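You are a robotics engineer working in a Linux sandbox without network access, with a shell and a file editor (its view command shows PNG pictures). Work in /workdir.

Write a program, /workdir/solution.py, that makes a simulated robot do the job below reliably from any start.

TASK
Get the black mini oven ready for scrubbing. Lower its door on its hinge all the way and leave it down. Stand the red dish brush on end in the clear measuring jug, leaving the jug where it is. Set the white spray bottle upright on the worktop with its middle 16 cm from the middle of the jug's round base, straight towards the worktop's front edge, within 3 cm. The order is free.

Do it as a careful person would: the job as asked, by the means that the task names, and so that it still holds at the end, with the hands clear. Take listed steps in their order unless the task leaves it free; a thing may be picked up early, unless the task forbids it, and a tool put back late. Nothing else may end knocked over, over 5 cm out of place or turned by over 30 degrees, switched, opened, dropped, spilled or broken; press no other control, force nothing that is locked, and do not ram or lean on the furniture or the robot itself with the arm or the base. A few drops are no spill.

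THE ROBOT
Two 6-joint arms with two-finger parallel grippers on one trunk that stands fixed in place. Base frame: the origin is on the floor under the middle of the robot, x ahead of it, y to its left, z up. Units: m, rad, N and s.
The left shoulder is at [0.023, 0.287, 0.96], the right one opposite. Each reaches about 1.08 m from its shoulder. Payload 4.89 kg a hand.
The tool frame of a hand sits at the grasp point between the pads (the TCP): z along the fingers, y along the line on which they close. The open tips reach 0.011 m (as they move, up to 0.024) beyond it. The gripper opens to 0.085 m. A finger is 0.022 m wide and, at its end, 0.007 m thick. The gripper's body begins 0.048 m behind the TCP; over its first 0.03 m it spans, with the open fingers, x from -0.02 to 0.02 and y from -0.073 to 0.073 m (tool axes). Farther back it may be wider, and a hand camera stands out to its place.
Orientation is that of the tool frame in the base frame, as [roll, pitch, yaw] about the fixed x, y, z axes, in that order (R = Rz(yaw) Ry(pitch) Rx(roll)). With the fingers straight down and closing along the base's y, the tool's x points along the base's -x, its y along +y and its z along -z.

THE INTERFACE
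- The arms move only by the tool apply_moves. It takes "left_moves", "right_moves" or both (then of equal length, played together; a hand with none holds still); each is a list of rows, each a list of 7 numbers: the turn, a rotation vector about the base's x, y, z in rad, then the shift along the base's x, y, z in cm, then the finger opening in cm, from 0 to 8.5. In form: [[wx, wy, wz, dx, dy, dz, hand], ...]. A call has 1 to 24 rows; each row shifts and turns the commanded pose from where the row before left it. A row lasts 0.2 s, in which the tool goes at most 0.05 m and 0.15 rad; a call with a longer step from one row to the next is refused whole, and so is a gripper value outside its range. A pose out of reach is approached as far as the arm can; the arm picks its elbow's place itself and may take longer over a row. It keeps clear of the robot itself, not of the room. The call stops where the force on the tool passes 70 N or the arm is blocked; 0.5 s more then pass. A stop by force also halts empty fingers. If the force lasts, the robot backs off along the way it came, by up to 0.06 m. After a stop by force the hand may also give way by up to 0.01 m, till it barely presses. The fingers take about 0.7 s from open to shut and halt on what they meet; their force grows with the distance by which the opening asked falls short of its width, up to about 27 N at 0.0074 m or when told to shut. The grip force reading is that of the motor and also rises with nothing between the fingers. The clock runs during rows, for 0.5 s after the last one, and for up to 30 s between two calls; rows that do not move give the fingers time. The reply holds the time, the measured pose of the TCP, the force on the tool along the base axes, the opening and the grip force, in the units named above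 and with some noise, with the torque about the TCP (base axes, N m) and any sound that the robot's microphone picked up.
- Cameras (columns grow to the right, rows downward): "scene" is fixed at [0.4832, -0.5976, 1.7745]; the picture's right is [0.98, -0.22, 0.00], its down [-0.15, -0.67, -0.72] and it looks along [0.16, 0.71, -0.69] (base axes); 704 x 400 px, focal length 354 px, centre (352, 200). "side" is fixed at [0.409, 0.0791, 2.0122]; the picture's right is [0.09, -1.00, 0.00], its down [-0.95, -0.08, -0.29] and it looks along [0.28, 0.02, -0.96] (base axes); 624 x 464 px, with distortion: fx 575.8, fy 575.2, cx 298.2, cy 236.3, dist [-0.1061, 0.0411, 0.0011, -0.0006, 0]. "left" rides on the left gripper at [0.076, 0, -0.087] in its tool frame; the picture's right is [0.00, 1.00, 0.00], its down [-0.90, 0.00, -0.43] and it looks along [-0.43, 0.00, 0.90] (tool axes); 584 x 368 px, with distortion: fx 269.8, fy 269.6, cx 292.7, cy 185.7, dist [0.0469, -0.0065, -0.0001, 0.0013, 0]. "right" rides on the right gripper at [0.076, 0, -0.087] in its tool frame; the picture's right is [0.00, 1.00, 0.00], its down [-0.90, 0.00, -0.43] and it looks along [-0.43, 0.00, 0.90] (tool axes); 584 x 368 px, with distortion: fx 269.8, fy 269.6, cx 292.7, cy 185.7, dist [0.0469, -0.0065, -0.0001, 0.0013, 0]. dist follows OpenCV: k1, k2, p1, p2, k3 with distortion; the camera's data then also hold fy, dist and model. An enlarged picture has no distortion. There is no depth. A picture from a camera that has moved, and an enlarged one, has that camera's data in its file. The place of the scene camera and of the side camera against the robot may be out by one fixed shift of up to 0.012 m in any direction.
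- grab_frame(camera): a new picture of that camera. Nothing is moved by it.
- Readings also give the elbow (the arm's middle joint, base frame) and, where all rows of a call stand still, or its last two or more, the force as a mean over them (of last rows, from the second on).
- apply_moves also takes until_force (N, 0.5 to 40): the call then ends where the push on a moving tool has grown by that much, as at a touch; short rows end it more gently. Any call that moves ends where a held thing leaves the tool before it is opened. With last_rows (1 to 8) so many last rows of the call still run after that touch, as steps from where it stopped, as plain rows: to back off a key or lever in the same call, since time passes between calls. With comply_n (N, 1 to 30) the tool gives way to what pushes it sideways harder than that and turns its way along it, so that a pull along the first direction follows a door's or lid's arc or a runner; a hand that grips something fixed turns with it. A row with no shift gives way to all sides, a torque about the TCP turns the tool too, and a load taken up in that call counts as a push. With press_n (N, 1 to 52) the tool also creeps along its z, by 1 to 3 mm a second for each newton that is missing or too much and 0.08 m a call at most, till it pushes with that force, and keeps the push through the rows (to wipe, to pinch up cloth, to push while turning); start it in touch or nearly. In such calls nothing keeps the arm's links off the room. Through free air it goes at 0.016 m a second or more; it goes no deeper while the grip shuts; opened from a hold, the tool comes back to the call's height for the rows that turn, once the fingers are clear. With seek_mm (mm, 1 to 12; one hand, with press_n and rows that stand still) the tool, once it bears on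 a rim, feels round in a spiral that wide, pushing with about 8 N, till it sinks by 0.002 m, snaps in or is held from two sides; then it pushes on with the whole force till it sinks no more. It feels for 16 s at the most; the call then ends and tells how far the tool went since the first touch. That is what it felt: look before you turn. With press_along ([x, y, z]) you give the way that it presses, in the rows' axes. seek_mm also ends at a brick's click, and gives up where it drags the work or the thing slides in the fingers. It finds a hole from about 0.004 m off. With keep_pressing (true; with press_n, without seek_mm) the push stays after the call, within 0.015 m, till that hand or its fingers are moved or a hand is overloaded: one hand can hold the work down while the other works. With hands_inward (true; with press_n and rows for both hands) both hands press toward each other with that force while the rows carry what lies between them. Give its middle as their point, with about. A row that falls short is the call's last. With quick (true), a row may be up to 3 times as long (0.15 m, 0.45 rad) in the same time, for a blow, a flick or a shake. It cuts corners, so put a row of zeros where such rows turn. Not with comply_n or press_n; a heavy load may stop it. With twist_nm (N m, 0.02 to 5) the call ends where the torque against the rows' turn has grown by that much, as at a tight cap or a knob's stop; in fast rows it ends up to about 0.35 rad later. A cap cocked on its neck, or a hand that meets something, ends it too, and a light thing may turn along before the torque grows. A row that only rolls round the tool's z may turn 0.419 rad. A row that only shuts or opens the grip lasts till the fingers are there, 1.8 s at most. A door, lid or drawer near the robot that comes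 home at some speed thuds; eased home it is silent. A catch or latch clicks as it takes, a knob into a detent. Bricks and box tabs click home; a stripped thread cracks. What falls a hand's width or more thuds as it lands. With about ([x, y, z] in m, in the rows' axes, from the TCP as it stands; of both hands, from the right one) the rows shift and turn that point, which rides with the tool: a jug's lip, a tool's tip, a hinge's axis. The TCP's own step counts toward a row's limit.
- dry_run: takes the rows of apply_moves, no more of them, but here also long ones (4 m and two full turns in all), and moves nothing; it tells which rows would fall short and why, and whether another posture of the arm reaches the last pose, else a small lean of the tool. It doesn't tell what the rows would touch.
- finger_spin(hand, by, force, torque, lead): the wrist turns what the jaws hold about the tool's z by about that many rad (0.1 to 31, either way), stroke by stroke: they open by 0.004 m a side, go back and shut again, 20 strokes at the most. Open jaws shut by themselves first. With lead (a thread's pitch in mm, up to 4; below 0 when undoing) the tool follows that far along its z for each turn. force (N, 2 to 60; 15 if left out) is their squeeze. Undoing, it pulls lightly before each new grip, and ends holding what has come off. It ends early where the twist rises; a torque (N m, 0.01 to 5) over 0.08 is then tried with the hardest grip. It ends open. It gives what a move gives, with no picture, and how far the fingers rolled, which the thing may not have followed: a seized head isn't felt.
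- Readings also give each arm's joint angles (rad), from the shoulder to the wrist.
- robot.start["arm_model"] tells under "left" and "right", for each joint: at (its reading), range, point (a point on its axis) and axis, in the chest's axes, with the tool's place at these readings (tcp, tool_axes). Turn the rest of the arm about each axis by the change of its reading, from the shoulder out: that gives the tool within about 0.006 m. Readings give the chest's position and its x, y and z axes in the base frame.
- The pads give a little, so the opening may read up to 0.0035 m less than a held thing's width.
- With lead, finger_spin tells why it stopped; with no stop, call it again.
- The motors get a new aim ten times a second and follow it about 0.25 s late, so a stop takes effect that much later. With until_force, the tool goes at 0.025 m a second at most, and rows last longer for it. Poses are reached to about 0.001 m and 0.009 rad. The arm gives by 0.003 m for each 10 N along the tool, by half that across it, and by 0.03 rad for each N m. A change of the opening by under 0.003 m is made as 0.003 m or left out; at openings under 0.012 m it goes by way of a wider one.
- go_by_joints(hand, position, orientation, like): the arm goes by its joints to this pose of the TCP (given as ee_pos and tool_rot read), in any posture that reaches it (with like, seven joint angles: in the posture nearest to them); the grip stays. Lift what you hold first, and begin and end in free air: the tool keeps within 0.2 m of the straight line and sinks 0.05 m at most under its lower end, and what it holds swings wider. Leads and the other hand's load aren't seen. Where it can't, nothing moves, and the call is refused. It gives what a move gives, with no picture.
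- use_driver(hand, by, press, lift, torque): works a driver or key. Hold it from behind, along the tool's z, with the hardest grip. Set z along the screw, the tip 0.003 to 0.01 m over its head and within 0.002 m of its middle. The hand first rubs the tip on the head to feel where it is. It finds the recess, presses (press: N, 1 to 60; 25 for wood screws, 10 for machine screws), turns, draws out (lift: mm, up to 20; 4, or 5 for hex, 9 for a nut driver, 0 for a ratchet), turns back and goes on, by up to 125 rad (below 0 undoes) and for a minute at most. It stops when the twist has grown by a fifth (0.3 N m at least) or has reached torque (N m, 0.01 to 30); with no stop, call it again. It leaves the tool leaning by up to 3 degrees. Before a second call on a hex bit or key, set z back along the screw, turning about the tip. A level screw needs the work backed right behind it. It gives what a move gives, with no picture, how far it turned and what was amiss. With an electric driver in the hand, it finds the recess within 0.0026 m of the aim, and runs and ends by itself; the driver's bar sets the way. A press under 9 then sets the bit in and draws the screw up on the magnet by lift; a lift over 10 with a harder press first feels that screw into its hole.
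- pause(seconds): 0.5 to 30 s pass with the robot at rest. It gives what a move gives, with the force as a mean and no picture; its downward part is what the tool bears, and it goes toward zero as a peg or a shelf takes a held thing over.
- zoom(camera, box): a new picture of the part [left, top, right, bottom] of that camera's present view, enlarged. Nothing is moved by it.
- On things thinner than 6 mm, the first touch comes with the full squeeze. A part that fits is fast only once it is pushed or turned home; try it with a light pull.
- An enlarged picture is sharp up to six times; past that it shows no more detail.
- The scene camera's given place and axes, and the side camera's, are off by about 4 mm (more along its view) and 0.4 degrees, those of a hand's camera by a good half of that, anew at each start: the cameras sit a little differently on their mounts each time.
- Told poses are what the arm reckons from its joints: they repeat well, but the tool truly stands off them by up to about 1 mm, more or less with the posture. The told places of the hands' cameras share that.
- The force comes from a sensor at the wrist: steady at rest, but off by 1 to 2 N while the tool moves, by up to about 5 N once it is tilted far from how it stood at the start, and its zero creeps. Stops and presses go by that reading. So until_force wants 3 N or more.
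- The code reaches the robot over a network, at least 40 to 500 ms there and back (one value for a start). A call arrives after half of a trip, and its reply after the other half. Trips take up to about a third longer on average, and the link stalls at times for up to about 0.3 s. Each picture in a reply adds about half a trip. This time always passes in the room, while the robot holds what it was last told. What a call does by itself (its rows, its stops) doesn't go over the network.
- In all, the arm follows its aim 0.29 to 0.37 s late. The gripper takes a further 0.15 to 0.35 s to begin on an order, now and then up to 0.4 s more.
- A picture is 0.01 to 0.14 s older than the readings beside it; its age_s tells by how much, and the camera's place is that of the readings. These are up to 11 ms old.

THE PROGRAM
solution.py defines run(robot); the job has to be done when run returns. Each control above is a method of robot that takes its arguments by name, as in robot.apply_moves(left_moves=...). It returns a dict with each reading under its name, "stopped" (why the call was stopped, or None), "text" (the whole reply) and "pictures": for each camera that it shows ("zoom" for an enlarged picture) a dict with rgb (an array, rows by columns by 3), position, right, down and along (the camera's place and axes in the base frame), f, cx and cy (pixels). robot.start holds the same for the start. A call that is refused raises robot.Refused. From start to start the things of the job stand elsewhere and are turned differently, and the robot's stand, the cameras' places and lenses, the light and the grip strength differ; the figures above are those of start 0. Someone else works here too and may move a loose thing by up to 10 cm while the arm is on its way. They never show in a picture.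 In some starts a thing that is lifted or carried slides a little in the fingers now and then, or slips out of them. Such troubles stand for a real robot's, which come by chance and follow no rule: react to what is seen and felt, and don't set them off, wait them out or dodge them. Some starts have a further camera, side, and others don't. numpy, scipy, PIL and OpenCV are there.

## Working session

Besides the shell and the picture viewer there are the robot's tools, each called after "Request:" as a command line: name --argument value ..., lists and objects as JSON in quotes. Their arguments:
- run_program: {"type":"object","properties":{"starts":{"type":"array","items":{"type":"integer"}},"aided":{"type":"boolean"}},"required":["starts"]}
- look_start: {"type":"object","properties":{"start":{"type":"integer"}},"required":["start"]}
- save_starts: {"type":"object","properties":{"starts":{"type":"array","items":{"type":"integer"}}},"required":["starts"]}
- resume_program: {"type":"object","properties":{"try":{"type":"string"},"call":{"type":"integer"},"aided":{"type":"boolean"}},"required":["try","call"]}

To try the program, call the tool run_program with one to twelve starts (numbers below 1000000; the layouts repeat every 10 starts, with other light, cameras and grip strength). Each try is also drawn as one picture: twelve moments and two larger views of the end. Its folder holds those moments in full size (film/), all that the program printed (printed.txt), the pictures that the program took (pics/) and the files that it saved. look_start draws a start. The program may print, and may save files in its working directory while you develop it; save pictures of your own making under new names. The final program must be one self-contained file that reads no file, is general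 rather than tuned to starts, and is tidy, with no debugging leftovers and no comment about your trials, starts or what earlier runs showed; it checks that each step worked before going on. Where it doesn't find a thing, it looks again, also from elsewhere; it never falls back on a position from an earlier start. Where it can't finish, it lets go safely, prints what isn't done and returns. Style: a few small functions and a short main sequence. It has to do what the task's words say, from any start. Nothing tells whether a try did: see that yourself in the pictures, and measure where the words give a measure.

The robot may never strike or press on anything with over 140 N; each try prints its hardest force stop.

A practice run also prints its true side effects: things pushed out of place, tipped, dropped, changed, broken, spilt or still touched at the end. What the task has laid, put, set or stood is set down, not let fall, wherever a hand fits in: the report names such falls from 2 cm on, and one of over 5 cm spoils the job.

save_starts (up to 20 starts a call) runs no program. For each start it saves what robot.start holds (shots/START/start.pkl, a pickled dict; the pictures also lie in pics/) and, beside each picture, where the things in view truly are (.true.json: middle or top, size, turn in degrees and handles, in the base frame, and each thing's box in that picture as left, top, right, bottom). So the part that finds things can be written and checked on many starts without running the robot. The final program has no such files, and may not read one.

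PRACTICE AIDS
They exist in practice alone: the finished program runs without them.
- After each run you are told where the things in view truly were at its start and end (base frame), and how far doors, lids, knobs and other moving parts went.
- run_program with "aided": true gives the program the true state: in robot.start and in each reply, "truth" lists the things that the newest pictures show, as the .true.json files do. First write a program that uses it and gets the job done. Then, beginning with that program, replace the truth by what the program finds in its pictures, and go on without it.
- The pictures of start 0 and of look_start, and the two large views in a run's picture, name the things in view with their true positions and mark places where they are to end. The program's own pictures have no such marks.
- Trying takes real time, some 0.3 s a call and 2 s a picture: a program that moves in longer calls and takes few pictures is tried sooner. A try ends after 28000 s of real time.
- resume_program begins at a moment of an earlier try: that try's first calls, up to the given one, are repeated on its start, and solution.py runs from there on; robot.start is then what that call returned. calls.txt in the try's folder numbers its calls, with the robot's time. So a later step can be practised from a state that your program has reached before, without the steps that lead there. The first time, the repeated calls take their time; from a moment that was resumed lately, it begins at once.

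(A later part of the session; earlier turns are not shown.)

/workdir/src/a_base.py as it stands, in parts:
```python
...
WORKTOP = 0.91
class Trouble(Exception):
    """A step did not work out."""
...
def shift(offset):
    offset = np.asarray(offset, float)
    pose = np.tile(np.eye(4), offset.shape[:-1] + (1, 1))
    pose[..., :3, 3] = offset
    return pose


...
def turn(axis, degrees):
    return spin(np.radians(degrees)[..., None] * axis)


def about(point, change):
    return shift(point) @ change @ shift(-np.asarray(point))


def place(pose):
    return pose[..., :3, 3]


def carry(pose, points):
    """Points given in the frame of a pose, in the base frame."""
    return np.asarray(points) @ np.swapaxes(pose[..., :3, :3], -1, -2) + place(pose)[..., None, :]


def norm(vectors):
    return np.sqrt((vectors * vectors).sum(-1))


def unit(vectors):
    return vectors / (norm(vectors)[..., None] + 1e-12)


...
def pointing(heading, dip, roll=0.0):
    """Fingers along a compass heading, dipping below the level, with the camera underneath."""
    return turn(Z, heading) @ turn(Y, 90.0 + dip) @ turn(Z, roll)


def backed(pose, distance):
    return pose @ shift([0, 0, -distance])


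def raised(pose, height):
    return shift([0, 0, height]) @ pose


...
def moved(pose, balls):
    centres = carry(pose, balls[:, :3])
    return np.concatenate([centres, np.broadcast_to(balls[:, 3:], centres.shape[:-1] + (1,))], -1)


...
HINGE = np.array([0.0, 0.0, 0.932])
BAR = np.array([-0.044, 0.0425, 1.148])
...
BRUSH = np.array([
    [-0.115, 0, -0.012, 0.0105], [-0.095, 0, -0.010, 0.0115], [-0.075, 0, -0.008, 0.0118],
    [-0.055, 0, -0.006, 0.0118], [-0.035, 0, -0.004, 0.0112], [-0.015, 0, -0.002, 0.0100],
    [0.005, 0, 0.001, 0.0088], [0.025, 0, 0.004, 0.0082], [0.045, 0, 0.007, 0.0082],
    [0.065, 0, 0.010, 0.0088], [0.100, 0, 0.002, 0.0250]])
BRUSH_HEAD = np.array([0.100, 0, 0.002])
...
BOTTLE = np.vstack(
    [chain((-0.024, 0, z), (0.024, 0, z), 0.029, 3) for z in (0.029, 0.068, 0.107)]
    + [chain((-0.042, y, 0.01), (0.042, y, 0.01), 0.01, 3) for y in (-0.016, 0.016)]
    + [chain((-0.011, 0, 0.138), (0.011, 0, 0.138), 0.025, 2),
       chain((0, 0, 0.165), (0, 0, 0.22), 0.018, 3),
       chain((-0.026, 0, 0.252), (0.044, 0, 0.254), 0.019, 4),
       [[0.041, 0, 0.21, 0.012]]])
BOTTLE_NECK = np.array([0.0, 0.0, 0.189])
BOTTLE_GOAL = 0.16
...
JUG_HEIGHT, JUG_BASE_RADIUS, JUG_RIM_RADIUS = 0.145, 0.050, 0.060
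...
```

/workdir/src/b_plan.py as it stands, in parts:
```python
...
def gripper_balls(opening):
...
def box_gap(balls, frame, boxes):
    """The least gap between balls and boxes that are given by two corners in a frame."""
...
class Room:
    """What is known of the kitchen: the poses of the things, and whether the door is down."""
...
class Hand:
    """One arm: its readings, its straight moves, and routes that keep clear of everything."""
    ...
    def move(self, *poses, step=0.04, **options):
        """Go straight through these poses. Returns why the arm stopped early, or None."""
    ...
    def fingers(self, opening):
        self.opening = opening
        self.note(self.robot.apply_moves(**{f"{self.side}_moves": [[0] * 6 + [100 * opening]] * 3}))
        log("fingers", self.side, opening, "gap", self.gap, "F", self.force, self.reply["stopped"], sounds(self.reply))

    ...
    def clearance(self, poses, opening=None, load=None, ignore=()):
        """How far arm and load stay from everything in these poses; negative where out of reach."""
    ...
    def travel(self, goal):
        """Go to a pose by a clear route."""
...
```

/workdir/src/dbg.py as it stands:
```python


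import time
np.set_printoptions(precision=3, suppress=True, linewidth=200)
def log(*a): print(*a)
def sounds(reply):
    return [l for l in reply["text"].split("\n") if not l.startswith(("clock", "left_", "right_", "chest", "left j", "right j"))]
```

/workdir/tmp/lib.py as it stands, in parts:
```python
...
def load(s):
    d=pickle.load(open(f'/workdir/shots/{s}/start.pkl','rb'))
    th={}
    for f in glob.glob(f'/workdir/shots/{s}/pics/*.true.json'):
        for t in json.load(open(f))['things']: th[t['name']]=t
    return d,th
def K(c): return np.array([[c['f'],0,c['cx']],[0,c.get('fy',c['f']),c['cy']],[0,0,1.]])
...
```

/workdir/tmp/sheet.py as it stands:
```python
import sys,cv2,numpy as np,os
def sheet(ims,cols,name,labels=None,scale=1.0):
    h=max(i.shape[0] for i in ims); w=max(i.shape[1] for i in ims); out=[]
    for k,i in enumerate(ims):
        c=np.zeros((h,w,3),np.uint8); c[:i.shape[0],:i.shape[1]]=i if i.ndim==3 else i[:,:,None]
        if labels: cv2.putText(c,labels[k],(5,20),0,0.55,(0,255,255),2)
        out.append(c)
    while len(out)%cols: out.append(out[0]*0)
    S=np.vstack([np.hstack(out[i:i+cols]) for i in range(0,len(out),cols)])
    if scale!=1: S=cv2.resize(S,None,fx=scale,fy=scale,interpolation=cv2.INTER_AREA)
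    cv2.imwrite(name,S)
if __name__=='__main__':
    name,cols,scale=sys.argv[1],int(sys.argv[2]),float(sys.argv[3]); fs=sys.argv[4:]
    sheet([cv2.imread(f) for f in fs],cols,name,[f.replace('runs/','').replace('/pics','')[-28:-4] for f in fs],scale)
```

```bash
cd /workdir/src; cat > d_steps.py <<'E'


# ---------------------------------------------------------------- choosing grips and goals

def best_pose(hand, poses, preference=0.0, enough=0.035, **options):
    """Of rows of poses, the number of the row with the most room, and that room."""
    gaps = hand.clearance(poses, **options).reshape(len(poses), -1).min(-1)
    pick = (np.minimum(gaps, enough) - preference - (gaps < 0.004)).argmax()
    return pick, gaps[pick]


def lying_grips(thing, choices):
    """Tool poses over a lying thing: (point in its frame, tilt along it, tilt across it, roll)."""
    heading = np.degrees(np.arctan2(thing[1, 0], thing[0, 0]))
    tips = np.array([[x, y, 0.023] for x, y in product((-0.011, 0.011), (-0.022, 0.022))])
    grips = []
    for point, tilt, lean, roll in choices:
        grip = shift(carry(thing, [point])[0]) @ turn(Z, heading) @ turn(X, lean) @ pointing(180, 90 + tilt, roll)
        too_deep = max(0.0, WORKTOP + 0.003 - carry(grip, tips)[:, 2].min())
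        grips.append(backed(grip, too_deep / -grip[2, 2]))
    return np.array(grips)


def insertions(room):
    """Ways to stand the brush in the jug: its poses over the rim, on the floor and leaning."""
    jug = place(room.things["jug"])
    away = jug - place(room.things["bottle"]) if "bottle" in room.things else -Y
    away = 90 * np.sign(away @ room.kitchen[:3, 1]) + np.degrees(np.arctan2(*room.kitchen[1::-1, 0]))
    ways, preference = [], []
    for heading, lean in product(range(-60, 76, 15), (0, -35, 35)):
        towards = turn(Z, away + lean)[:3, 0]
        upright = turn(Z, heading + 180) @ turn(Y, 90) @ shift(-BRUSH_HEAD)
        ways.append([shift(jug + [0, 0, height + 0.029]) @ turn(np.cross(Z, towards), slant) @ upright
                     for height, slant in ((JUG_HEIGHT + 0.025, 10), (0, 10), (0, 21))])
        preference.append(4e-5 * abs(heading - 10) + 4e-5 * abs(lean))
    return np.array(ways), np.array(preference)


def plan_insertion(hand, grip):
    """The best way into the jug with this grip (a tool pose in the brush's frame), and its room."""
    ways, preference = insertions(hand.room)
    tools = ways @ grip
    tools = np.concatenate([tools, backed(tools[:, 2:], 0.07)], 1)
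    pick, gap = best_pose(hand, tools, preference, enough=0.025, opening=0.04, ignore=("brush",))
    return tools[pick], gap


def plan_brush_grip(hand, brush):
    """The best tool pose for taking the brush such that it can go on into the jug, or None."""
    choices = [(BRUSH[i, :3] - [0.008, 0, 0], tilt, lean, roll)
               for i, tilt, lean, roll in product((2, 3), (0, 15, 28, 40), (0, -12, 12), (0, 180))]
    grips = lying_grips(brush, choices)
    poses = np.stack([grips, backed(grips, 0.04), backed(grips, 0.09), raised(grips, 0.05)], 1)
    gaps = hand.clearance(poses, BRUSH_OPENING, ignore=("brush", "worktop")).min(-1)
    best, best_score = None, -np.inf
    for grip, gap, (_, tilt, lean, roll) in zip(grips, gaps, choices):
        if gap > 0.006:
            room_in_jug = plan_insertion(hand, np.linalg.inv(brush) @ grip)[1]
            score = min(gap, 0.03) + min(room_in_jug, 0.025) - 8e-4 * abs(lean) - 1e-4 * abs(tilt - 20) - 4e-5 * roll
            if room_in_jug > 0.006 and score > best_score:
                best, best_score = grip, score
                note = (gap, room_in_jug, _, tilt, lean, roll)
    log("brush grip", note if best is not None else None)
    return best


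def plan_bottle_grip(hand, bottle):
    """The best tool pose for taking the standing bottle by its neck, under the trigger."""
    headings, dips = (grid.ravel() for grid in np.meshgrid(np.arange(-60, 76, 5.0), (10.0, 20.0, 30.0)))
    grips = shift(carry(bottle, [BOTTLE_NECK])[0]) @ pointing(headings, dips)
    poses = np.stack([backed(grips, distance) for distance in (0, 0.015, 0.03, 0.06, 0.09)] + [raised(grips, 0.025)], 1)
    top = box_gap(moved(poses[:, :5], gripper_balls(BOTTLE_OPENING)), bottle, BOTTLE_TOP_BOXES).min(-1)
    preference = 3 * (0.008 - top).clip(0) + (top < 0) + 5e-5 * abs(headings - 20) + 1e-4 * abs(dips - 20)
    pick, gap = best_pose(hand, poses, preference, enough=0.03, opening=BOTTLE_OPENING, ignore=("bottle",))
    log("bottle grip", headings[pick], dips[pick], gap, top[pick])
    if gap < 0.004 or top[pick] < 0:
        raise Trouble("no room to take the bottle")
    return grips[pick]


def bottle_goal(room):
    return place(room.things["jug"]) - BOTTLE_GOAL * room.kitchen[:3, 0]


def plan_setting_down(hand, grip, spot):
    """The best tool pose for standing the held bottle on a spot, turned no more than needed."""
    now = hand.pose @ np.linalg.inv(grip)
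    turns = np.arange(-180, 180, 10.0)
    tools = shift(spot) @ turn(Z, np.degrees(np.arctan2(now[1, 0], now[0, 0])) + turns) @ grip
    poses = np.stack([tools, raised(tools, 0.025), backed(tools, 0.09)], 1)
    pick, gap = best_pose(hand, poses, 1e-4 * abs(turns), opening=BOTTLE_OPENING, ignore=("bottle",))
    log("set down", turns[pick], gap)
    if gap < 0.004:
        raise Trouble("no room to set the bottle down")
    return tools[pick]


def door_poses(kitchen, angles, along, skew, roll):
    """Tool poses with the door's bar between the fingertips; the hand levels out as the door sinks."""
    angles = np.asarray(angles, float)
    bars = carry(about(HINGE, turn(Y, -angles)), [BAR + [0, along, 0]])[..., 0, :]
    dips = np.interp(angles, (0, 75), (DOOR_DIP_START, DOOR_DIP_END))
    return backed(kitchen @ shift(bars) @ turn(Y, dips) @ turn(Z, skew) @ pointing(0, 0, roll), 0.008)


def plan_door(hand):
    """Where along the bar, how skewed and how rolled this hand lowers the door best, and its room."""
    choices = list(product((0, -0.035, -0.07), (0, 10, 20, 30), (90, -90)))
    poses = np.array([door_poses(hand.room.kitchen, np.linspace(0, 78, 9), *choice) for choice in choices])
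    poses = np.concatenate([poses, backed(poses[:, :1], 0.08), backed(poses[:, -1:], 0.04)], 1)
    preference = np.array([0.05 * abs(along) + 6e-4 * skew for along, skew, _ in choices])
    pick, gap = best_pose(hand, poses, preference, enough=0.02, opening=0.02, ignore=("door", "worktop"))
    log("door plan", hand.side, choices[pick], gap)
    return choices[pick], gap


BRUSH_OPENING, BOTTLE_OPENING = 0.05, 0.052
BOTTLE_TOP_BOXES = [((-0.041, -0.015, 0.228), (0.059, 0.015, 0.27)), ((0.033, -0.007, 0.198), (0.047, 0.007, 0.24))]
DOOR_DIP_START, DOOR_DIP_END = 42, 13


def viewpoint(eye, target, roll=0.0):
    """The tool pose that puts the hand's camera at eye, looking at target."""
    ray = unit(np.subtract(target, eye))
    pose = pointing(np.degrees(np.arctan2(ray[1], ray[0])), np.degrees(np.arcsin(-ray[2])) + 25.5)
    return shift(eye) @ pose @ shift([-0.076, 0, 0.087])
E
cat > aided.py <<'E'


def truth(robot, reply, store={}):
    for t in reply.get("truth", []):
        store[t["name"]] = t
    return store

def snap(robot, room, tag, *cams):
    import json
    for cam in cams:
        r = robot.grab_frame(camera=cam); T = truth(robot, r)
        log("snap", tag, cam, [(t["name"][:9], t.get("centre", t.get("top")), t.get("yaw", t.get("now")), t.get("tilt")) for t in r["truth"] if t["name"] in ("dish brush", "spray bottle", "mini oven door")])
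    b = T["dish brush"]; room.things["brush"] = shift(b["centre"]) @ turn(Z, b["yaw"])
    b = T["spray bottle"]; room.things["bottle"] = shift([*b["centre"][:2], WORKTOP]) @ turn(Z, b["yaw"] + 180) @ shift([-0.003, 0, 0])
    b = T["jug"]; room.things["jug"] = shift([*b["top"][:2], WORKTOP]) @ turn(Z, b["yaw"])

def run(robot):
    room = Room(); R = Hand(robot, "right", room); L = Hand(robot, "left", room); R.other, L.other = L, R
    T = truth(robot, robot.start); room.kitchen = K = shift([*T["mini oven door"]["pivot"][:2], 0])
    k = lambda *p: carry(K, [p])[0]
    L.move(shift([0.36, 0.36, 1.30]) @ pointing(0, 62)); R.move(shift([0.38, -0.12, 1.30]) @ pointing(0, 62))
    snap(robot, room, "first", "left", "right")
    L.travel(viewpoint(k(-0.33, 0.04, 1.36), k(0, 0.04, 1.08))); snap(robot, room, "oven", "left")
    L.travel(shift([0.33, 0.72, 1.28]) @ pointing(20, 70))
    for y, ty in ((-0.15, -0.2), (-0.58, -0.5)):
        R.travel(viewpoint(k(-0.29, y, 1.37), k(0.03, ty, WORKTOP))); snap(robot, room, "survey", "right")
    # brush
    grip = plan_brush_grip(R, room.things["brush"])
    R.opening = BRUSH_OPENING
    R.travel(backed(grip, 0.09)); snap(robot, room, "prebrush", "right")
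    R.move(backed(grip, 0.03), step=0.02); R.move(grip, step=0.01, until_force=6)
    R.fingers(0)
    brush = room.things.pop("brush"); held = np.linalg.inv(R.pose) @ brush; R.load = moved(held, BRUSH)
    R.move(raised(R.pose, 0.04), step=0.015)
    way, gap = plan_insertion(R, np.linalg.inv(held))
    R.travel(way[0]); snap(robot, room, "entry", "right", "scene"); room.things.pop("brush")
    R.move(raised(way[1], 0.03), step=0.02); R.move(raised(way[1], -0.02), step=0.004, until_force=3)
    log("floor", place(R.pose) - place(way[1]))
    dz = place(R.pose)[2] - place(way[1])[2] + 0.001
    R.move(raised(way[2], dz), step=0.008); snap(robot, room, "leaned", "scene")
    R.fingers(0.04); R.load = None; R.move(backed(R.pose, 0.07), step=0.02)
    snap(robot, room, "released", "right", "scene")
    room.things["brush"] = way[2] @ held
    brush = room.things["brush"]
    # bottle
    R.opening = BOTTLE_OPENING
    grip = plan_bottle_grip(R, room.things["bottle"])
    R.travel(backed(grip, 0.09)); snap(robot, room, "prebottle", "right"); room.things["brush"] = brush
    R.move(backed(grip, 0.04), step=0.02); R.move(grip, step=0.01, until_force=5)
    R.fingers(0)
    bottle = room.things.pop("bottle"); held = np.linalg.inv(R.pose) @ bottle; R.load = moved(held, BOTTLE)
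    R.move(raised(R.pose, 0.02), step=0.008); snap(robot, room, "lifted", "right"); room.things.pop("bottle"); room.things["brush"] = brush
    down = plan_setting_down(R, np.linalg.inv(held), bottle_goal(room))
    R.travel(raised(down, 0.02)); snap(robot, room, "over", "right"); room.things["brush"] = brush
    R.move(raised(down, -0.015), step=0.003, until_force=5); log("floor", place(R.pose) - place(down))
    R.fingers(BOTTLE_OPENING); R.load = None; R.move(backed(R.pose, 0.09), step=0.015)
    snap(robot, room, "set", "right"); room.things["brush"] = brush
    R.travel(viewpoint(k(-0.33, -0.62, 1.37), k(0.03, -0.5, WORKTOP))); snap(robot, room, "check", "right"); room.things["brush"] = brush
    # door
    plans = [(plan_door(h), h) for h in (L, R)]
    (choice, gap), H = plans[0] if plans[0][0][1] > 0.008 else plans[1]
    H.opening = 0.04
    arc = lambda a: door_poses(K, a, *choice)
    H.travel(backed(arc(0), 0.08)); snap(robot, room, "prebar", H.side); room.things["brush"] = brush
    rows = H.rows(arc(np.linspace(0, 78, 14)), 0.2)
    log(robot.dry_run(**{f"{H.side}_moves": rows})["text"])
    H.move(arc(0), step=0.01, until_force=6); H.fingers(0); H.fingers(0.018)
    for a in range(0, 72, 18):
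        H.move(*arc(np.linspace(a, a + 18, 7)[1:]), step=0.015)
    snap(robot, room, "72", "scene")
    H.move(*arc(np.arange(73, 84, 1.0)), step=0.005, until_force=4); snap(robot, room, "touch", "scene")
    robot.zoom(camera="side", box=[0, 0, 624, 464])
    H.move(shift(-0.03 * K[:3, 0]) @ H.pose, step=0.002); snap(robot, room, "out", "scene")
    H.move(backed(H.pose, 0.02), step=0.01)
    room.door_down = True; room.things["brush"] = brush
    H.travel(viewpoint(k(-0.4, 0.0, 1.33), k(-0.1, 0.04, 0.95))); snap(robot, room, "end", H.side)
E
cd /workdir; cat src/a_base.py src/b_plan.py src/d_steps.py src/dbg.py src/aided.py > solution.py
cat > tmp/fake.py <<'E'
import sys,pickle,numpy as np
sys.path.insert(0,'/workdir/tmp'); sys.path.insert(0,'/workdir')
from lib import load
from scipy.spatial.transform import Rotation as Rot
class Fake:
    """kinematic stand-in"""
    class Refused(Exception): pass
    def __init__(s,n):
        s.start,s.th=load(n); s.start['truth']=list(s.th.values()); s.s=dict(s.start); s.s['text']=''
    def apply_moves(s,left_moves=None,right_moves=None,**kw):
        for side,rows in (('left',left_moves),('right',right_moves)):
            for r in rows or []:
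                assert len(rows)<=24 and np.linalg.norm(r[:3])<=0.15 and np.linalg.norm(r[3:6])<=5
                s.s[side+'_ee_pos']=np.add(s.s[side+'_ee_pos'],np.array(r[3:6])/100)
                s.s[side+'_tool_rot']=(Rot.from_rotvec(r[:3])*Rot.from_euler('xyz',s.s[side+'_tool_rot'])).as_euler('xyz')
        return dict(s.s)
    def grab_frame(s,**k): return dict(s.s)
    zoom=dry_run=pause=grab_frame
E
cd tmp; cat > t1.py <<'E'
from fake import *
import solution as S, time, traceback
S.log=lambda *a: print('  ',*a) if a[0] not in ('move','fingers','snap','floor','') else None
for n in map(int,sys.argv[1:]):
    print('==',n); t=time.time()
    try: S.run(Fake(n))
    except Exception: print(traceback.format_exc()[-400:])
    print(time.time()-t)
E
python3 t1.py 0 1 2 3 4 5 6 7 8 9 | cut -c1-170
```

```text
== 0
   brush grip (np.float64(0.0467077317237854), np.float64(0.03520329120755196), array([-0.083,  0.   , -0.008]), 15, 0, 0)
   route ends [0.044 0.029] gap 0.028999999999999963 cost 1.5644662154410294 [-0.    -0.008 -0.049  0.314 15.836 -0.077 -0.063  0.006  1.084 -0.868]
   bottle grip 30.0 30.0 0.0009859168896759127 0.0034898316785693167
Traceback (most recent call last):
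  File "/workdir/tmp/t1.py", line 6, in <module>
    try: S.run(Fake(n))
         ~~~~~^^^^^^^^^
  File "/workdir/solution.py", line 545, in run
    grip = plan_bottle_grip(R, room.things["bottle"])
  File "/workdir/solution.py", line 442, in plan_bottle_grip
    raise Trouble("no room to take the bottle")
solution.Trouble: no room to take the bottle

1.6904442310333252
== 1
   route ends [ 0.088 -0.05 ] gap -0.05 cost 7.774891263190633 [-0.048 -0.056 -0.019  0.181 16.995  0.012  0.023 -0.06   0.702  0.008]
9, y, 1.37), k(0.03, ty, WORKTOP))); snap(robot, room, "survey", "right")
    ~~~~~~~~^^^^^^^^^^^^^^^^^^^^^^^^^^^^^^^^^^^^^^^^^^^^^^^^^^^^
  File "/workdir/solution.py", line 360, in travel
    for corner in self.route(goal):
                  ~~~~~~~~~~^^^^^^
  File "/workdir/solution.py", line 334, in route
    raise Trouble("no clear way for the arm")
solution.Trouble: no clear way for the arm

1.1455354690551758
== 2
   route ends [ 0.088 -0.05 ] gap -0.05 cost 7.774891263190632 [-0.048 -0.056 -0.019  0.181 16.995  0.012  0.023 -0.06   0.702  0.008]
9, y, 1.37), k(0.03, ty, WORKTOP))); snap(robot, room, "survey", "right")
    ~~~~~~~~^^^^^^^^^^^^^^^^^^^^^^^^^^^^^^^^^^^^^^^^^^^^^^^^^^^^
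  File "/workdir/solution.py", line 360, in travel
    for corner in self.route(goal):
                  ~~~~~~~~~~^^^^^^
  File "/workdir/solution.py", line 334, in route
    raise Trouble("no clear way for the arm")
solution.Trouble: no clear way for the arm

1.1075201034545898
== 3
   route ends [ 0.088 -0.05 ] gap -0.05 cost 9.324115096380503 [-0.055 -0.081 -0.002  0.235 -1.585  0.049  0.048 -0.042  0.619  0.126]
9, y, 1.37), k(0.03, ty, WORKTOP))); snap(robot, room, "survey", "right")
    ~~~~~~~~^^^^^^^^^^^^^^^^^^^^^^^^^^^^^^^^^^^^^^^^^^^^^^^^^^^^
  File "/workdir/solution.py", line 360, in travel
    for corner in self.route(goal):
                  ~~~~~~~~~~^^^^^^
  File "/workdir/solution.py", line 334, in route
    raise Trouble("no clear way for the arm")
solution.Trouble: no clear way for the arm

1.1859221458435059
== 4
   route ends [ 0.088 -0.05 ] gap -0.05 cost 8.177105277441242 [-0.04  -0.048 -0.058  0.307  2.101 -0.006 -0.014 -0.109  0.59   0.118]
9, y, 1.37), k(0.03, ty, WORKTOP))); snap(robot, room, "survey", "right")
    ~~~~~~~~^^^^^^^^^^^^^^^^^^^^^^^^^^^^^^^^^^^^^^^^^^^^^^^^^^^^
  File "/workdir/solution.py", line 360, in travel
    for corner in self.route(goal):
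                  ~~~~~~~~~~^^^^^^
  File "/workdir/solution.py", line 334, in route
    raise Trouble("no clear way for the arm")
solution.Trouble: no clear way for the arm

1.100372552871704
== 5
   route ends [ 0.088 -0.05 ] gap -0.05 cost 8.17710527744124 [-0.04  -0.048 -0.058  0.307  2.101 -0.006 -0.014 -0.109  0.59   0.118]
9, y, 1.37), k(0.03, ty, WORKTOP))); snap(robot, room, "survey", "right")
    ~~~~~~~~^^^^^^^^^^^^^^^^^^^^^^^^^^^^^^^^^^^^^^^^^^^^^^^^^^^^
  File "/workdir/solution.py", line 360, in travel
    for corner in self.route(goal):
                  ~~~~~~~~~~^^^^^^
  File "/workdir/solution.py", line 334, in route
    raise Trouble("no clear way for the arm")
solution.Trouble: no clear way for the arm

1.212644100189209
== 6
   route ends [ 0.088 -0.05 ] gap -0.05 cost 11.888250760300838 [-0.001 -0.041  0.039  0.089  4.584  0.033  0.029 -0.088  0.52   1.204]
9, y, 1.37), k(0.03, ty, WORKTOP))); snap(robot, room, "survey", "right")
    ~~~~~~~~^^^^^^^^^^^^^^^^^^^^^^^^^^^^^^^^^^^^^^^^^^^^^^^^^^^^
  File "/workdir/solution.py", line 360, in travel
    for corner in self.route(goal):
                  ~~~~~~~~~~^^^^^^
  File "/workdir/solution.py", line 334, in route
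    raise Trouble("no clear way for the arm")
solution.Trouble: no clear way for the arm

1.079918622970581
== 7
   route ends [ 0.088 -0.05 ] gap -0.05 cost 9.700254430845293 [-0.037 -0.057  0.024  0.146  0.332  0.024  0.043 -0.101  0.516 -1.333]
9, y, 1.37), k(0.03, ty, WORKTOP))); snap(robot, room, "survey", "right")
    ~~~~~~~~^^^^^^^^^^^^^^^^^^^^^^^^^^^^^^^^^^^^^^^^^^^^^^^^^^^^
  File "/workdir/solution.py", line 360, in travel
    for corner in self.route(goal):
                  ~~~~~~~~~~^^^^^^
  File "/workdir/solution.py", line 334, in route
    raise Trouble("no clear way for the arm")
solution.Trouble: no clear way for the arm

1.2684550285339355
== 8
   brush grip (np.float64(0.0467077317237854), np.float64(0.03520329120755196), array([-0.083,  0.   , -0.008]), 15, 0, 0)
   route ends [0.044 0.029] gap 0.028999999999999963 cost 1.6637701293569522 [-0.087 -0.009 -0.078  0.488  0.792 -0.086 -0.003  0.005  0.984 -0.495]
   bottle grip 30.0 30.0 0.0247316929101944 0.0034898316785693167
   route ends [0.044 0.03 ] gap 0.029903371696507527 cost 0.40579324589447574 [-0.029  0.009  0.013  0.276  0.92  -0.049 -0.086 -0.014  0.976 -1.527]
   set down 0.0 0.07788760069200276
   route ends [0.003 0.05 ] gap 0.002840354427695275 cost 1.236512782128467 [ 0.011 -0.024 -0.005  0.073  1.972 -0.036  0.08  -0.003  0.666 -1.547]
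   door plan left (-0.07, 30, -90) -0.029149317069073775
   door plan right (-0.07, 30, -90) 0.005049208045005799
   route ends [-0.01  -0.063] gap -0.07303269612802328 cost 20.70310871753197 [-0.012 -0.12   0.155  0.201 19.76   0.15  -0.068  0.126  0.577 99.224]
-0.4, 0.0, 1.33), k(-0.1, 0.04, 0.95))); snap(robot, room, "end", H.side)
    ~~~~~~~~^^^^^^^^^^^^^^^^^^^^^^^^^^^^^^^^^^^^^^^^^^^^^^^^^^^^
  File "/workdir/solution.py", line 360, in travel
    for corner in self.route(goal):
                  ~~~~~~~~~~^^^^^^
  File "/workdir/solution.py", line 334, in route
    raise Trouble("no clear way for the arm")
solution.Trouble: no clear way for the arm

5.998136758804321
== 9
   route ends [ 0.088 -0.05 ] gap -0.05 cost 7.694577103079939 [-0.012 -0.014  0.066  0.005 -0.769  0.052  0.029 -0.079  0.505 -1.099]
9, y, 1.37), k(0.03, ty, WORKTOP))); snap(robot, room, "survey", "right")
    ~~~~~~~~^^^^^^^^^^^^^^^^^^^^^^^^^^^^^^^^^^^^^^^^^^^^^^^^^^^^
  File "/workdir/solution.py", line 360, in travel
    for corner in self.route(goal):
                  ~~~~~~~~~~^^^^^^
  File "/workdir/solution.py", line 334, in route
    raise Trouble("no clear way for the arm")
solution.Trouble: no clear way for the arm

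1.0476558208465576
```

```bash
cd /workdir/tmp; python3 -c "
from fake import *
from solution import *
bottle=turn(Z,90)
for h in (0.186,0.19):
  for roll in (0,):
    print('h',h,'roll',roll, 'headings',np.arange(-30,91,10))
    for dip in (0,10,20,30,35,40):
        g=shift([0,0,h])@pointing(np.arange(-30,91,10.),dip,roll)
        poses=np.stack([backed(g,d) for d in (0,0.008,0.015,0.03,0.06)],1)
        b=moved(poses,gripper_balls(0.052))
        print(dip,np.round(1000*box_gap(b,bottle,BOTTLE_TOP_BOXES[:1]).min(-1)),np.round(1000*box_gap(b,bottle,BOTTLE_TOP_BOXES[1:]).min(-1)))
"
cd /workdir; python3 - <<'E'
import re
s=open('src/d_steps.py').read()
s+='''

def look_from(hand, eye, target):
    """Bring the hand's camera as near to eye as there is room for, looking at target."""
    offsets = np.array(list(product((0.04, 0, -0.04, -0.08, -0.14), (0, -0.06, 0.06, -0.12, 0.12), (0, -0.04, -0.08, -0.12, 0.05))))
    poses = np.array([viewpoint(eye + offset, target) for offset in offsets])
    pick, gap = best_pose(hand, poses, 0.05 * norm(offsets), enough=0.04)
    log("look", offsets[pick], gap)
    hand.travel(poses[pick])
'''
open('src/d_steps.py','w').write(s)
s=open('src/aided.py').read()
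s=re.sub(r'(\w)\.travel\(viewpoint\((.*?\)), (k\([^)]*\))\)\)',r'look_from(\1, \2, \3)',s)
open('src/aided.py','w').write(s)
E
grep -n look_from src/aided.py
```

```text
h 0.186 roll 0 headings [-30 -20 -10   0  10  20  30  40  50  60  70  80  90]
0 [26. 26. 27. 29. 27. 27. 28. 28. 26. 26. 27. 26. 26.] [-2. -1.  1.  1.  1.  1.  1.  1.  5.  9. 15. 20. 25.]
10 [18. 20. 21. 24. 22. 22. 23. 18. 16. 16. 17. 16. 16.] [-6. -5. -1. -0.  1.  2.  3.  4.  6. 10. 15. 20. 26.]
20 [10. 12. 16. 18. 17. 16. 14.  9.  6.  6.  8.  6.  6.] [-8. -7. -4. -2.  1.  2.  4.  6.  8. 12. 16. 21. 26.]
30 [-1.  5.  9. 13. 10.  9.  5. -0. -4. -3. -2. -3. -4.] [ -9. -10.  -6.  -3.  -1.   2.   5.   7.  11.  14.  18.  23.  28.]
35 [-6.  1.  5. 10.  7.  6.  1. -5. -8. -7. -6. -7. -8.] [-11. -10.  -7.  -3.  -2.   2.   5.   8.  12.  15.  19.  24.  28.]
40 [-11.  -2.   1.   7.   3.   3.  -2.  -8. -12. -10.  -9. -10. -12.] [-12. -11.  -8.  -5.  -2.   2.   5.   9.  12.  16.  20.  25.  29.]
h 0.19 roll 0 headings [-30 -20 -10   0  10  20  30  40  50  60  70  80  90]
0 [22. 22. 23. 25. 23. 24. 24. 24. 23. 23. 24. 23. 23.] [-5. -4. -3. -3. -3. -3. -3. -2.  2.  8. 14. 19. 25.]
10 [14. 16. 17. 20. 18. 19. 19. 16. 13. 13. 15. 13. 13.] [-7. -6. -5. -4. -3. -2. -1. -0.  3.  8. 14. 19. 25.]
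20 [ 6.  9. 12. 15. 13. 13. 12.  7.  4.  4.  6.  4.  4.] [-8. -8. -7. -6. -3. -1.  0.  2.  5.  9. 15. 20. 25.]
30 [-3.  1.  5. 10.  7.  6.  5. -1. -4. -4. -2. -4. -4.] [ -9. -10.  -8.  -7.  -3.  -2.   1.   5.   7.  11.  16.  21.  26.]
35 [-8. -3.  2.  7.  4.  3.  1. -5. -8. -7. -5. -7. -8.] [-11. -10.  -8.  -7.  -3.  -2.   2.   5.   8.  12.  17.  22.  27.]
40 [-11.  -6.  -1.   4.   1.   0.  -2.  -8. -12. -10.  -9. -10. -12.] [-12. -11.  -8.  -7.  -4.  -2.   3.   5.  10.  13.  18.  22.  27.]
23:    look_from(L, k(-0.33, 0.04, 1.36), k(0, 0.04, 1.08)); snap(robot, room, "oven", "left")
26:        look_from(R, k(-0.29, y, 1.37), k(0.03, ty, WORKTOP)); snap(robot, room, "survey", "right")
58:    look_from(R, k(-0.33, -0.62, 1.37), k(0.03, -0.5, WORKTOP)); snap(robot, room, "check", "right"); room.things["brush"] = brush
76:    look_from(H, k(-0.4, 0.0, 1.33), k(-0.1, 0.04, 0.95)); snap(robot, room, "end", H.side)
```

```bash
cd /workdir; python3 - <<'E'
s=open('src/d_steps.py').read()
s=s.replace('''    headings, dips = (grid.ravel() for grid in np.meshgrid(np.arange(-60, 76, 5.0), (10.0, 20.0, 30.0)))
    grips = shift(carry(bottle, [BOTTLE_NECK])[0]) @ pointing(headings, dips)''','''    headings, dips, rolls = np.array(list(product(range(-60, 76, 5), (12, 20, 26, 32), (0, 180))), float).T
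    grips = shift(carry(bottle, [BOTTLE_NECK])[0]) @ pointing(headings, dips, rolls)''')
s=s.replace('''preference = 3 * (0.008 - top).clip(0) + (top < 0) + 5e-5 * abs(headings - 20) + 1e-4 * abs(dips - 20)''','''preference = 3 * (0.006 - top).clip(0) + (top < 0) + 5e-5 * abs(headings - 20) + 1e-4 * abs(dips - 20) + 4e-5 * rolls''')
s=s.replace('''log("bottle grip", headings[pick], dips[pick], gap, top[pick])''','''log("bottle grip", headings[pick], dips[pick], rolls[pick], gap, top[pick])''')
s=s.replace('log("brush grip", note if best is not None else None)','log("brush grip", *(note if best is not None else [None]))')
open('src/d_steps.py','w').write(s)
s=open('src/a_base.py').read()
s=s.replace('0.0, 0.189]','0.0, 0.186]')
open('src/a_base.py','w').write(s)
s=open('src/dbg.py').read()
s=s.replace('def log(*a): print(*a)','def log(*a): print(*[round(float(x), 4) if isinstance(x, (float, np.floating)) else x for x in a])')
open('src/dbg.py','w').write(s)
E
cat src/a_base.py src/b_plan.py src/d_steps.py src/dbg.py src/aided.py > solution.py; cd tmp
cat > t1.py <<'E'
from fake import *
import solution as S, time, traceback
l0=S.log
S.log=lambda *a: l0('  ',*(a if a[0]!='route' else a[:7])) if a[0] not in ('move','fingers','snap','floor','','look') else None
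for n in map(int,sys.argv[1:]):
    print('==',n); t=time.time()
    try: S.run(Fake(n))
    except S.Trouble as e: print('TROUBLE',e, traceback.extract_tb(e.__traceback__)[1].line[:70])
    print(round(time.time()-t,1))
E
python3 t1.py 0 1 2 3 4 5 6 7 8 9 | cut -c1-170
```

```text
== 0
   brush grip 0.0467 0.0352 [-0.083  0.    -0.008] 15 0 0
   route ends [0.044 0.029] gap 0.029 cost 1.5645
   bottle grip 30.0 32.0 180.0 0.0317 0.0036
   route ends [0.044 0.029] gap 0.0289 cost 0.6267
   set down 0.0 0.0763
   route ends [0.026 0.05 ] gap 0.0262 cost 1.3836
   door plan left (-0.07, 10, -90) 0.0128
   door plan right (-0.07, 10, 90) 0.0128
   route ends [-0.051  0.12 ] gap -0.0513 cost 7.3232
5.8
== 1
   brush grip 0.0303 0.0345 [-0.083  0.    -0.008] 15 -12 0
   route ends [0.038 0.029] gap 0.029 cost 1.6397
   bottle grip 35.0 26.0 180.0 0.0257 0.0055
   route ends [0.041 0.034] gap 0.0341 cost 0.6741
   set down 0.0 0.0748
   route ends [0.04 0.05] gap 0.0288 cost 0.5792
   door plan left (-0.07, 0, 90) 0.0134
   door plan right (-0.07, 0, 90) 0.0105
   route ends [-0.05  0.12] gap -0.05 cost 7.7307
5.7
== 2
   brush grip 0.0467 0.0352 [-0.083  0.    -0.008] 15 0 0
   route ends [0.014 0.029] gap 0.0138 cost 2.5845
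   bottle grip 30.0 20.0 0.0 0.0325 0.0057
   route ends [0.044 0.042] gap 0.0379 cost 0.3205
   set down 0.0 0.0763
   route ends [0.029 0.05 ] gap 0.0294 cost 0.4379
   door plan left (-0.07, 0, 90) 0.0134
   door plan right (-0.07, 0, 90) 0.0104
   route ends [-0.05  0.12] gap -0.05 cost 7.738
5.9
== 3
   brush grip 0.0288 0.0275 [-0.083  0.    -0.008] 0 -12 0
   route ends [0.035 0.029] gap 0.029 cost 1.5481
   bottle grip 30.0 26.0 0.0 0.0256 0.0054
   set down 0.0 0.0767
   route ends [0.036 0.05 ] gap 0.0357 cost 0.4407
   door plan left (0, 0, 90) 0.0134
   door plan right (-0.07, 10, 90) 0.0128
   route ends [-0.05  0.12] gap -0.05 cost 7.5438
4.1
== 4
   brush grip NoneTraceback (most recent call last):
  File "/workdir/tmp/t1.py", line 7, in <module>
    try: S.run(Fake(n))
         ~~~~~^^^^^^^^^
  File "/workdir/solution.py", line 537, in run
    R.travel(backed(grip, 0.09)); snap(robot, room, "prebrush", "right")
             ~~~~~~^^^^^^^^^^^^
  File "/workdir/solution.py", line 84, in backed
    return pose @ shift([0, 0, -distance])
           ~~~~~^~~~~~~~~~~~~~~~~~~~~~~~~~
ValueError: matmul: Input operand 0 does not have enough dimensions (has 0, gufunc core with signature (n?,k),(k,m?)->(n?,m?) requires 1)
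```

Request:
run_program --starts '[0]' --aided true

```text
start 0: the program ran to its end; ended at 126 s after 72 calls; force stops 0; side effects: spray cleaner tipped; spray cleaner on the floor; spray cleaner was dropped, not set down; picture: runs/005_start0/film.png
truly, at the start (base frame, m): mini oven door middle [0.727, 0.309, 1.053], turned to -0.0 degrees (shut 0.0, open 88.0); dish brush middle [0.591, -0.17, 0.93], turned 104.0 degrees; jug top [0.757, -0.135, 0.914], turned -90.0 degrees; spray bottle middle [0.859, -0.047, 1.045], turned -90.0 degrees; mini oven temperature dial middle [0.713, 0.089, 1.102], turned to 0.0 degrees (shut 0.0, open 270.0)
truly, at the end (base frame, m): mini oven door middle [0.607, 0.309, 0.948], turned to 82.7 degrees (shut 0.0, open 88.0); dish brush middle [0.747, -0.163, 1.021], turned 76.0 degrees; jug top [0.757, -0.135, 0.914], turned -90.0 degrees; spray bottle middle [0.399, -0.364, 0.027], turned -90.0 degrees; right red kitchen unit worktop top [0.808, 0.273, 0.91], turned -90.0 degrees; mini oven temperature dial middle [0.713, 0.089, 1.102], turned to 0.0 degrees (shut 0.0, open 270.0); mini oven timer dial middle [0.713, 0.089, 1.004], turned to 0.0 degrees (shut 0.0, open 270.0)
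truly, parts that move: mini oven door turns from 0 (shut) to 88 (open) degrees: -0 at the start, -0 to 82.7 on the way, 82.7 at the end; mini oven temperature dial turns from 0 (shut) to 270 (open) degrees: 0 at the start, 0 to 0 on the way, 0 at the end; mini oven timer dial turns from 0 (shut) to 270 (open) degrees: 0 at the start, 0 to 0 on the way, 0 at the end; spray bottle trigger turns from 0 (shut) to 20 (open) degrees: -0 at the start, -0 to -0 on the way, -0 at the end; second right red kitchen unit drawer slides from 0 (shut) to 475 (open) mm: 0 at the start, 0 to 0 on the way, 0 at the end; right red kitchen unit cupboard door turns from 0 (shut) to 94 (open) degrees: 0 at the start, 0 to 0 on the way, 0 at the end
-0.1 -0.2] None []
snap check right [('mini oven', [0.727, 0.309, 1.053], -0.0, None), ('dish brus', [0.747, -0.163, 1.021], 76.0, 120), ('spray bot', [0.399, -0.364, 0.027], -90.0, 91)]
door plan left (-0.07, 10, -90) 0.0128
door plan right (-0.07, 10, 90) 0.0128
move left [0.618 0.228 1.207] gap 0.0403 F [-0.6  1.  -1.2] None []
snap prebar left [('mini oven', [0.727, 0.309, 1.053], -0.0, None), ('dish brus', [0.747, -0.163, 1.021], 76.0, 120), ('spray bot', [0.399, -0.364, 0.027], -90.0, 91)]
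every row is in reach
move left [0.677 0.239 1.153] gap 0.0403 F [-0.7  0.9 -1.2] None []
fingers left 0 gap 0.0115 F [0.3 1.5 0.1] None []
fingers left 0.018 gap 0.0185 F [-0.5  1.1 -1.2] None []
move left [0.611 0.242 1.128] gap 0.0185 F [ 0.2  0.9 -0.9] None []
move left [0.558 0.241 1.085] gap 0.0185 F [-0.3  0.8 -1.4] None []
move left [0.519 0.241 1.026] gap 0.0185 F [-0.8  1.  -1.9] None []
move left [0.5   0.241 0.958] gap 0.0185 F [-0.3  1.  -1.9] None []
snap 72 scene [('mini oven', [0.611, 0.309, 0.967], 73.0, None), ('dish brus', [0.747, -0.163, 1.021], 76.0, 120), ('spray bot', [0.399, -0.364, 0.027], -90.0, 91)]
move left [0.499 0.241 0.935] gap 0.0178 F [ 0.4  0.5 -0.4] stopped in row 8 (left hand): the force on the tool changed by as much as was asked; the commanded pose now lies on the row's line, as far along as the tool got ["stopped in row 8 (left hand): the force on the tool changed by as much as was asked; the commanded pose now lies on the row's line, as far along as the tool got"]
snap touch scene [('mini oven', [0.608, 0.309, 0.955], 79.0, None), ('dish brus', [0.747, -0.163, 1.021], 76.0, 120), ('spray bot', [0.399, -0.364, 0.027], -90.0, 91)]
move left [0.469 0.242 0.935] gap 0.0185 F [ 0.2  0.6 -1.9] None []
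snap out scene [('mini oven', [0.607, 0.309, 0.948], 82.7, None), ('dish brus', [0.747, -0.163, 1.021], 76.0, 120), ('spray bot', [0.399, -0.364, 0.027], -90.0, 91)]
move left [0.449 0.238 0.94 ] gap 0.0185 F [ 0.5  0.7 -1.6] None []
look [0. 0. 0.] 0.1201
route ends [0.007 0.12 ] gap 0.0066 cost 1.0954 [-0.04  -0.012 -0.031  0.159 12.95   0.047  0.011  0.123  0.553 17.511]
move left [0.405 0.233 0.96 ] gap 0.0185 F [ 0.2  0.8 -1.6] None []
move left [0.479 0.273 1.241] gap 0.0185 F [-0.5  1.2 -1.1] None []
move left [0.42  0.283 1.262] gap 0.0185 F [0.1 0.4 0. ] None []
snap end left [('mini oven', [0.607, 0.309, 0.948], 82.7, None), ('dish brus', [0.747, -0.163, 1.021], 76.0, 120), ('spray bot', [0.399, -0.364, 0.027], -90.0, 91)]
```

```bash
cd /workdir; sed -e "s/('mini oven'[^)]*), //" -e 's/stopped in row \([0-9]*\) ([a-z ]*): \(.\{30\}\).*/stop \1 \2/' runs/005_start0/printed.txt | cut -c1-190 | sed -n 12,66p; P=runs/005_start0/pics; ls $P | grep png | tr '\n' ' '
```

```text
look [0. 0. 0.] 0.1057
move right [ 0.525 -0.288  1.298] gap 0.0851 F [-0.4  0.3 -0.3] None []
snap survey right [('dish brus', [0.591, -0.17, 0.93], 104.0, 0), ('spray bot', [0.859, -0.047, 1.045], -90.0, 0)]
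brush grip 0.0467 0.0352 [-0.083  0.    -0.008] 15 0 0
move right [ 0.618 -0.277  1.025] gap 0.0504 F [0.3 0.3 0.7] None []
snap prebrush right [('dish brus', [0.591, -0.17, 0.93], 104.0, 0), ('spray bot', [0.859, -0.047, 1.045], -90.0, 0)]
move right [ 0.614 -0.262  0.967] gap 0.0504 F [0.  0.2 0.9] None []
move right [ 0.612 -0.255  0.938] gap 0.05 F [0.1 0.3 0.8] None []
fingers right 0 gap 0.0248 F [-0.3  0.1  1.2] None []
move right [ 0.612 -0.255  0.978] gap 0.0248 F [ 0.2  0.  -0.7] None []
route ends [0.044 0.029] gap 0.029 cost 1.5647 [ 0.006 -0.007 -0.046  0.295  9.86  -0.081 -0.055  0.004  1.066  0.742]
move right [ 0.658 -0.236  1.026] gap 0.0248 F [-0.8 -0.7 -1.1] None []
move right [ 0.67  -0.224  1.296] gap 0.0248 F [-3.3 -2.5 -3.2] None []
move right [ 0.751 -0.169  1.293] gap 0.0248 F [-3.7 -3.  -2.3] None []
snap entry right [('dish brus', [0.767, -0.15, 1.206], 67.0, 98), ('spray bot', [0.859, -0.047, 1.045], -90.0, 0)]
snap entry scene [('dish brus', [0.767, -0.15, 1.207], 67.0, 98), ('spray bot', [0.859, -0.047, 1.045], -90.0, 0)]
move right [ 0.75  -0.169  1.153] gap 0.0248 F [-3.5 -3.  -2.6] None []
move right [ 0.75 -0.17  1.12] gap 0.0248 F [-2.9 -2.7 -1.6] stop 11 the force on the tool changed 
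floor [-0.    -0.001 -0.003]
move right [ 0.751 -0.203  1.111] gap 0.0248 F [-3.2 -2.9 -2.8] None []
snap leaned scene [('dish brus', [0.766, -0.168, 1.03], 79.0, 100), ('spray bot', [0.859, -0.047, 1.045], -90.0, 0)]
fingers right 0.04 gap 0.0399 F [-3.  -2.8 -2. ] None []
move right [ 0.685 -0.227  1.121] gap 0.0399 F [-3.5 -2.2 -2.5] None []
snap released right [('dish brus', [0.747, -0.163, 1.021], 76.0, 120), ('spray bot', [0.859, -0.047, 1.045], -90.0, 0)]
snap released scene [('dish brus', [0.747, -0.163, 1.021], 76.0, 120), ('spray bot', [0.859, -0.047, 1.045], -90.0, 0)]
bottle grip 30.0 32.0 180.0 0.0317 0.0036
route ends [0.056 0.029] gap 0.0289 cost 0.611 [-0.021  0.002  0.01   0.27  -3.053 -0.025 -0.004  0.01   0.952 -0.279]
move right [ 0.694 -0.188  1.137] gap 0.0522 F [-3.8 -2.6 -2.4] None []
move right [ 0.763 -0.098  1.153] gap 0.0522 F [-2.1 -1.8 -1.4] None []
move right [ 0.792 -0.088  1.145] gap 0.0522 F [-2.1 -1.1 -1.2] None []
snap prebottle right [('dish brus', [0.747, -0.163, 1.021], 76.0, 120), ('spray bot', [0.859, -0.047, 1.045], -90.0, 0)]
move right [ 0.83  -0.067  1.117] gap 0.0522 F [-1.6 -1.7 -1.3] None []
move right [ 0.86  -0.05   1.095] gap 0.0522 F [-1.7 -1.8 -1.2] None []
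fingers right 0 gap 0.0347 F [-2.2 -1.2 -0.4] None []
move right [ 0.86  -0.051  1.116] gap 0.0304 F [-2.  -1.5 -9.3] None []
snap lifted right [('dish brus', [0.747, -0.163, 1.021], 76.0, 120), ('spray bot', [0.857, -0.05, 1.061], -89.0, 2)]
set down 0.0 0.0758
route ends [0.026 0.05 ] gap 0.0241 cost 1.6036 [ 0.126 -0.178  0.069 -0.36   3.425  0.024 -0.255  0.037  0.744  0.952]
move right [ 0.985 -0.229  1.185] gap 0.0333 F [-2.3 -1.9 -8.9] None []
move right [ 0.689 -0.369  1.153] gap 0.0329 F [-1.8 -1.4 -9.5] None []
move right [ 0.597 -0.135  1.118] gap 0.0329 F [-0.6 -3.2 -0.5] None []
snap over right [('dish brus', [0.747, -0.163, 1.021], 76.0, 120), ('spray bot', [0.589, -0.143, 1.049], -84.0, 13)]
move right [ 0.597 -0.135  1.118] gap 0.0329 F [-0.9 -2.5 -4. ] stop 3 the force on the tool changed 
floor [-0.     0.     0.022]
fingers right 0.052 gap 0.0522 F [-1.5 -2.5 -1.1] None []
move right [ 0.532 -0.172  1.163] gap 0.0528 F [-1.6 -1.2 -9.5] None []
snap set right [('dish brus', [0.747, -0.163, 1.021], 76.0, 120), ('spray bot', [0.537, -0.173, 1.075], -83.0, 11)]
look [0. 0. 0.] 0.105
route ends [-0.02   0.105] gap -0.0201 cost 4.7952 [ -0.036  -0.08    0.052  -0.054   0.945  -0.037  -0.007   0.023   0.758 -10.4  ]
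move right [ 0.495 -0.251  1.216] gap 0.0532 F [-1.7 -1.2 -9.1] None []
move right [ 0.461 -0.292  1.294] gap 0.0525 F [-0.4  0.3 -0.4] None ['heard: thud, thud']
move right [ 0.487 -0.32   1.304] gap 0.0528 F [-0.7 -0.1 -0.2] None []
snap check right [('dish brus', [0.747, -0.163, 1.021], 76.0, 120), ('spray bot', [0.399, -0.364, 0.027], -90.0, 91)]
door plan left (-0.07, 10, -90) 0.0128
door plan right (-0.07, 10, 90) 0.0128
000_left.png 000_right.png 000_scene.png 000_side.png 003_left.png 004_right.png 007_left.png 011_right.png 013_right.png 016_right.png 026_right.png 027_scene.png 032_scene.png 035_right.png 036_scene.png 041_right.png 047_right.png 053_right.png 058_right.png 063_right.png 066_left.png 078_scene.png 080_scene.png 081_zoom.png 083_scene.png 089_left.png 
```

```bash
cd /workdir; P=runs/005_start0/pics; python3 tmp/sheet.py tmp/s.png 3 0.85 $P/011_right.png $P/013_right.png $P/016_right.png $P/026_right.png $P/035_right.png $P/036_scene.png $P/041_right.png $P/047_right.png $P/053_right.png $P/058_right.png $P/066_left.png $P/089_left.png
```

```text
(no output)
```

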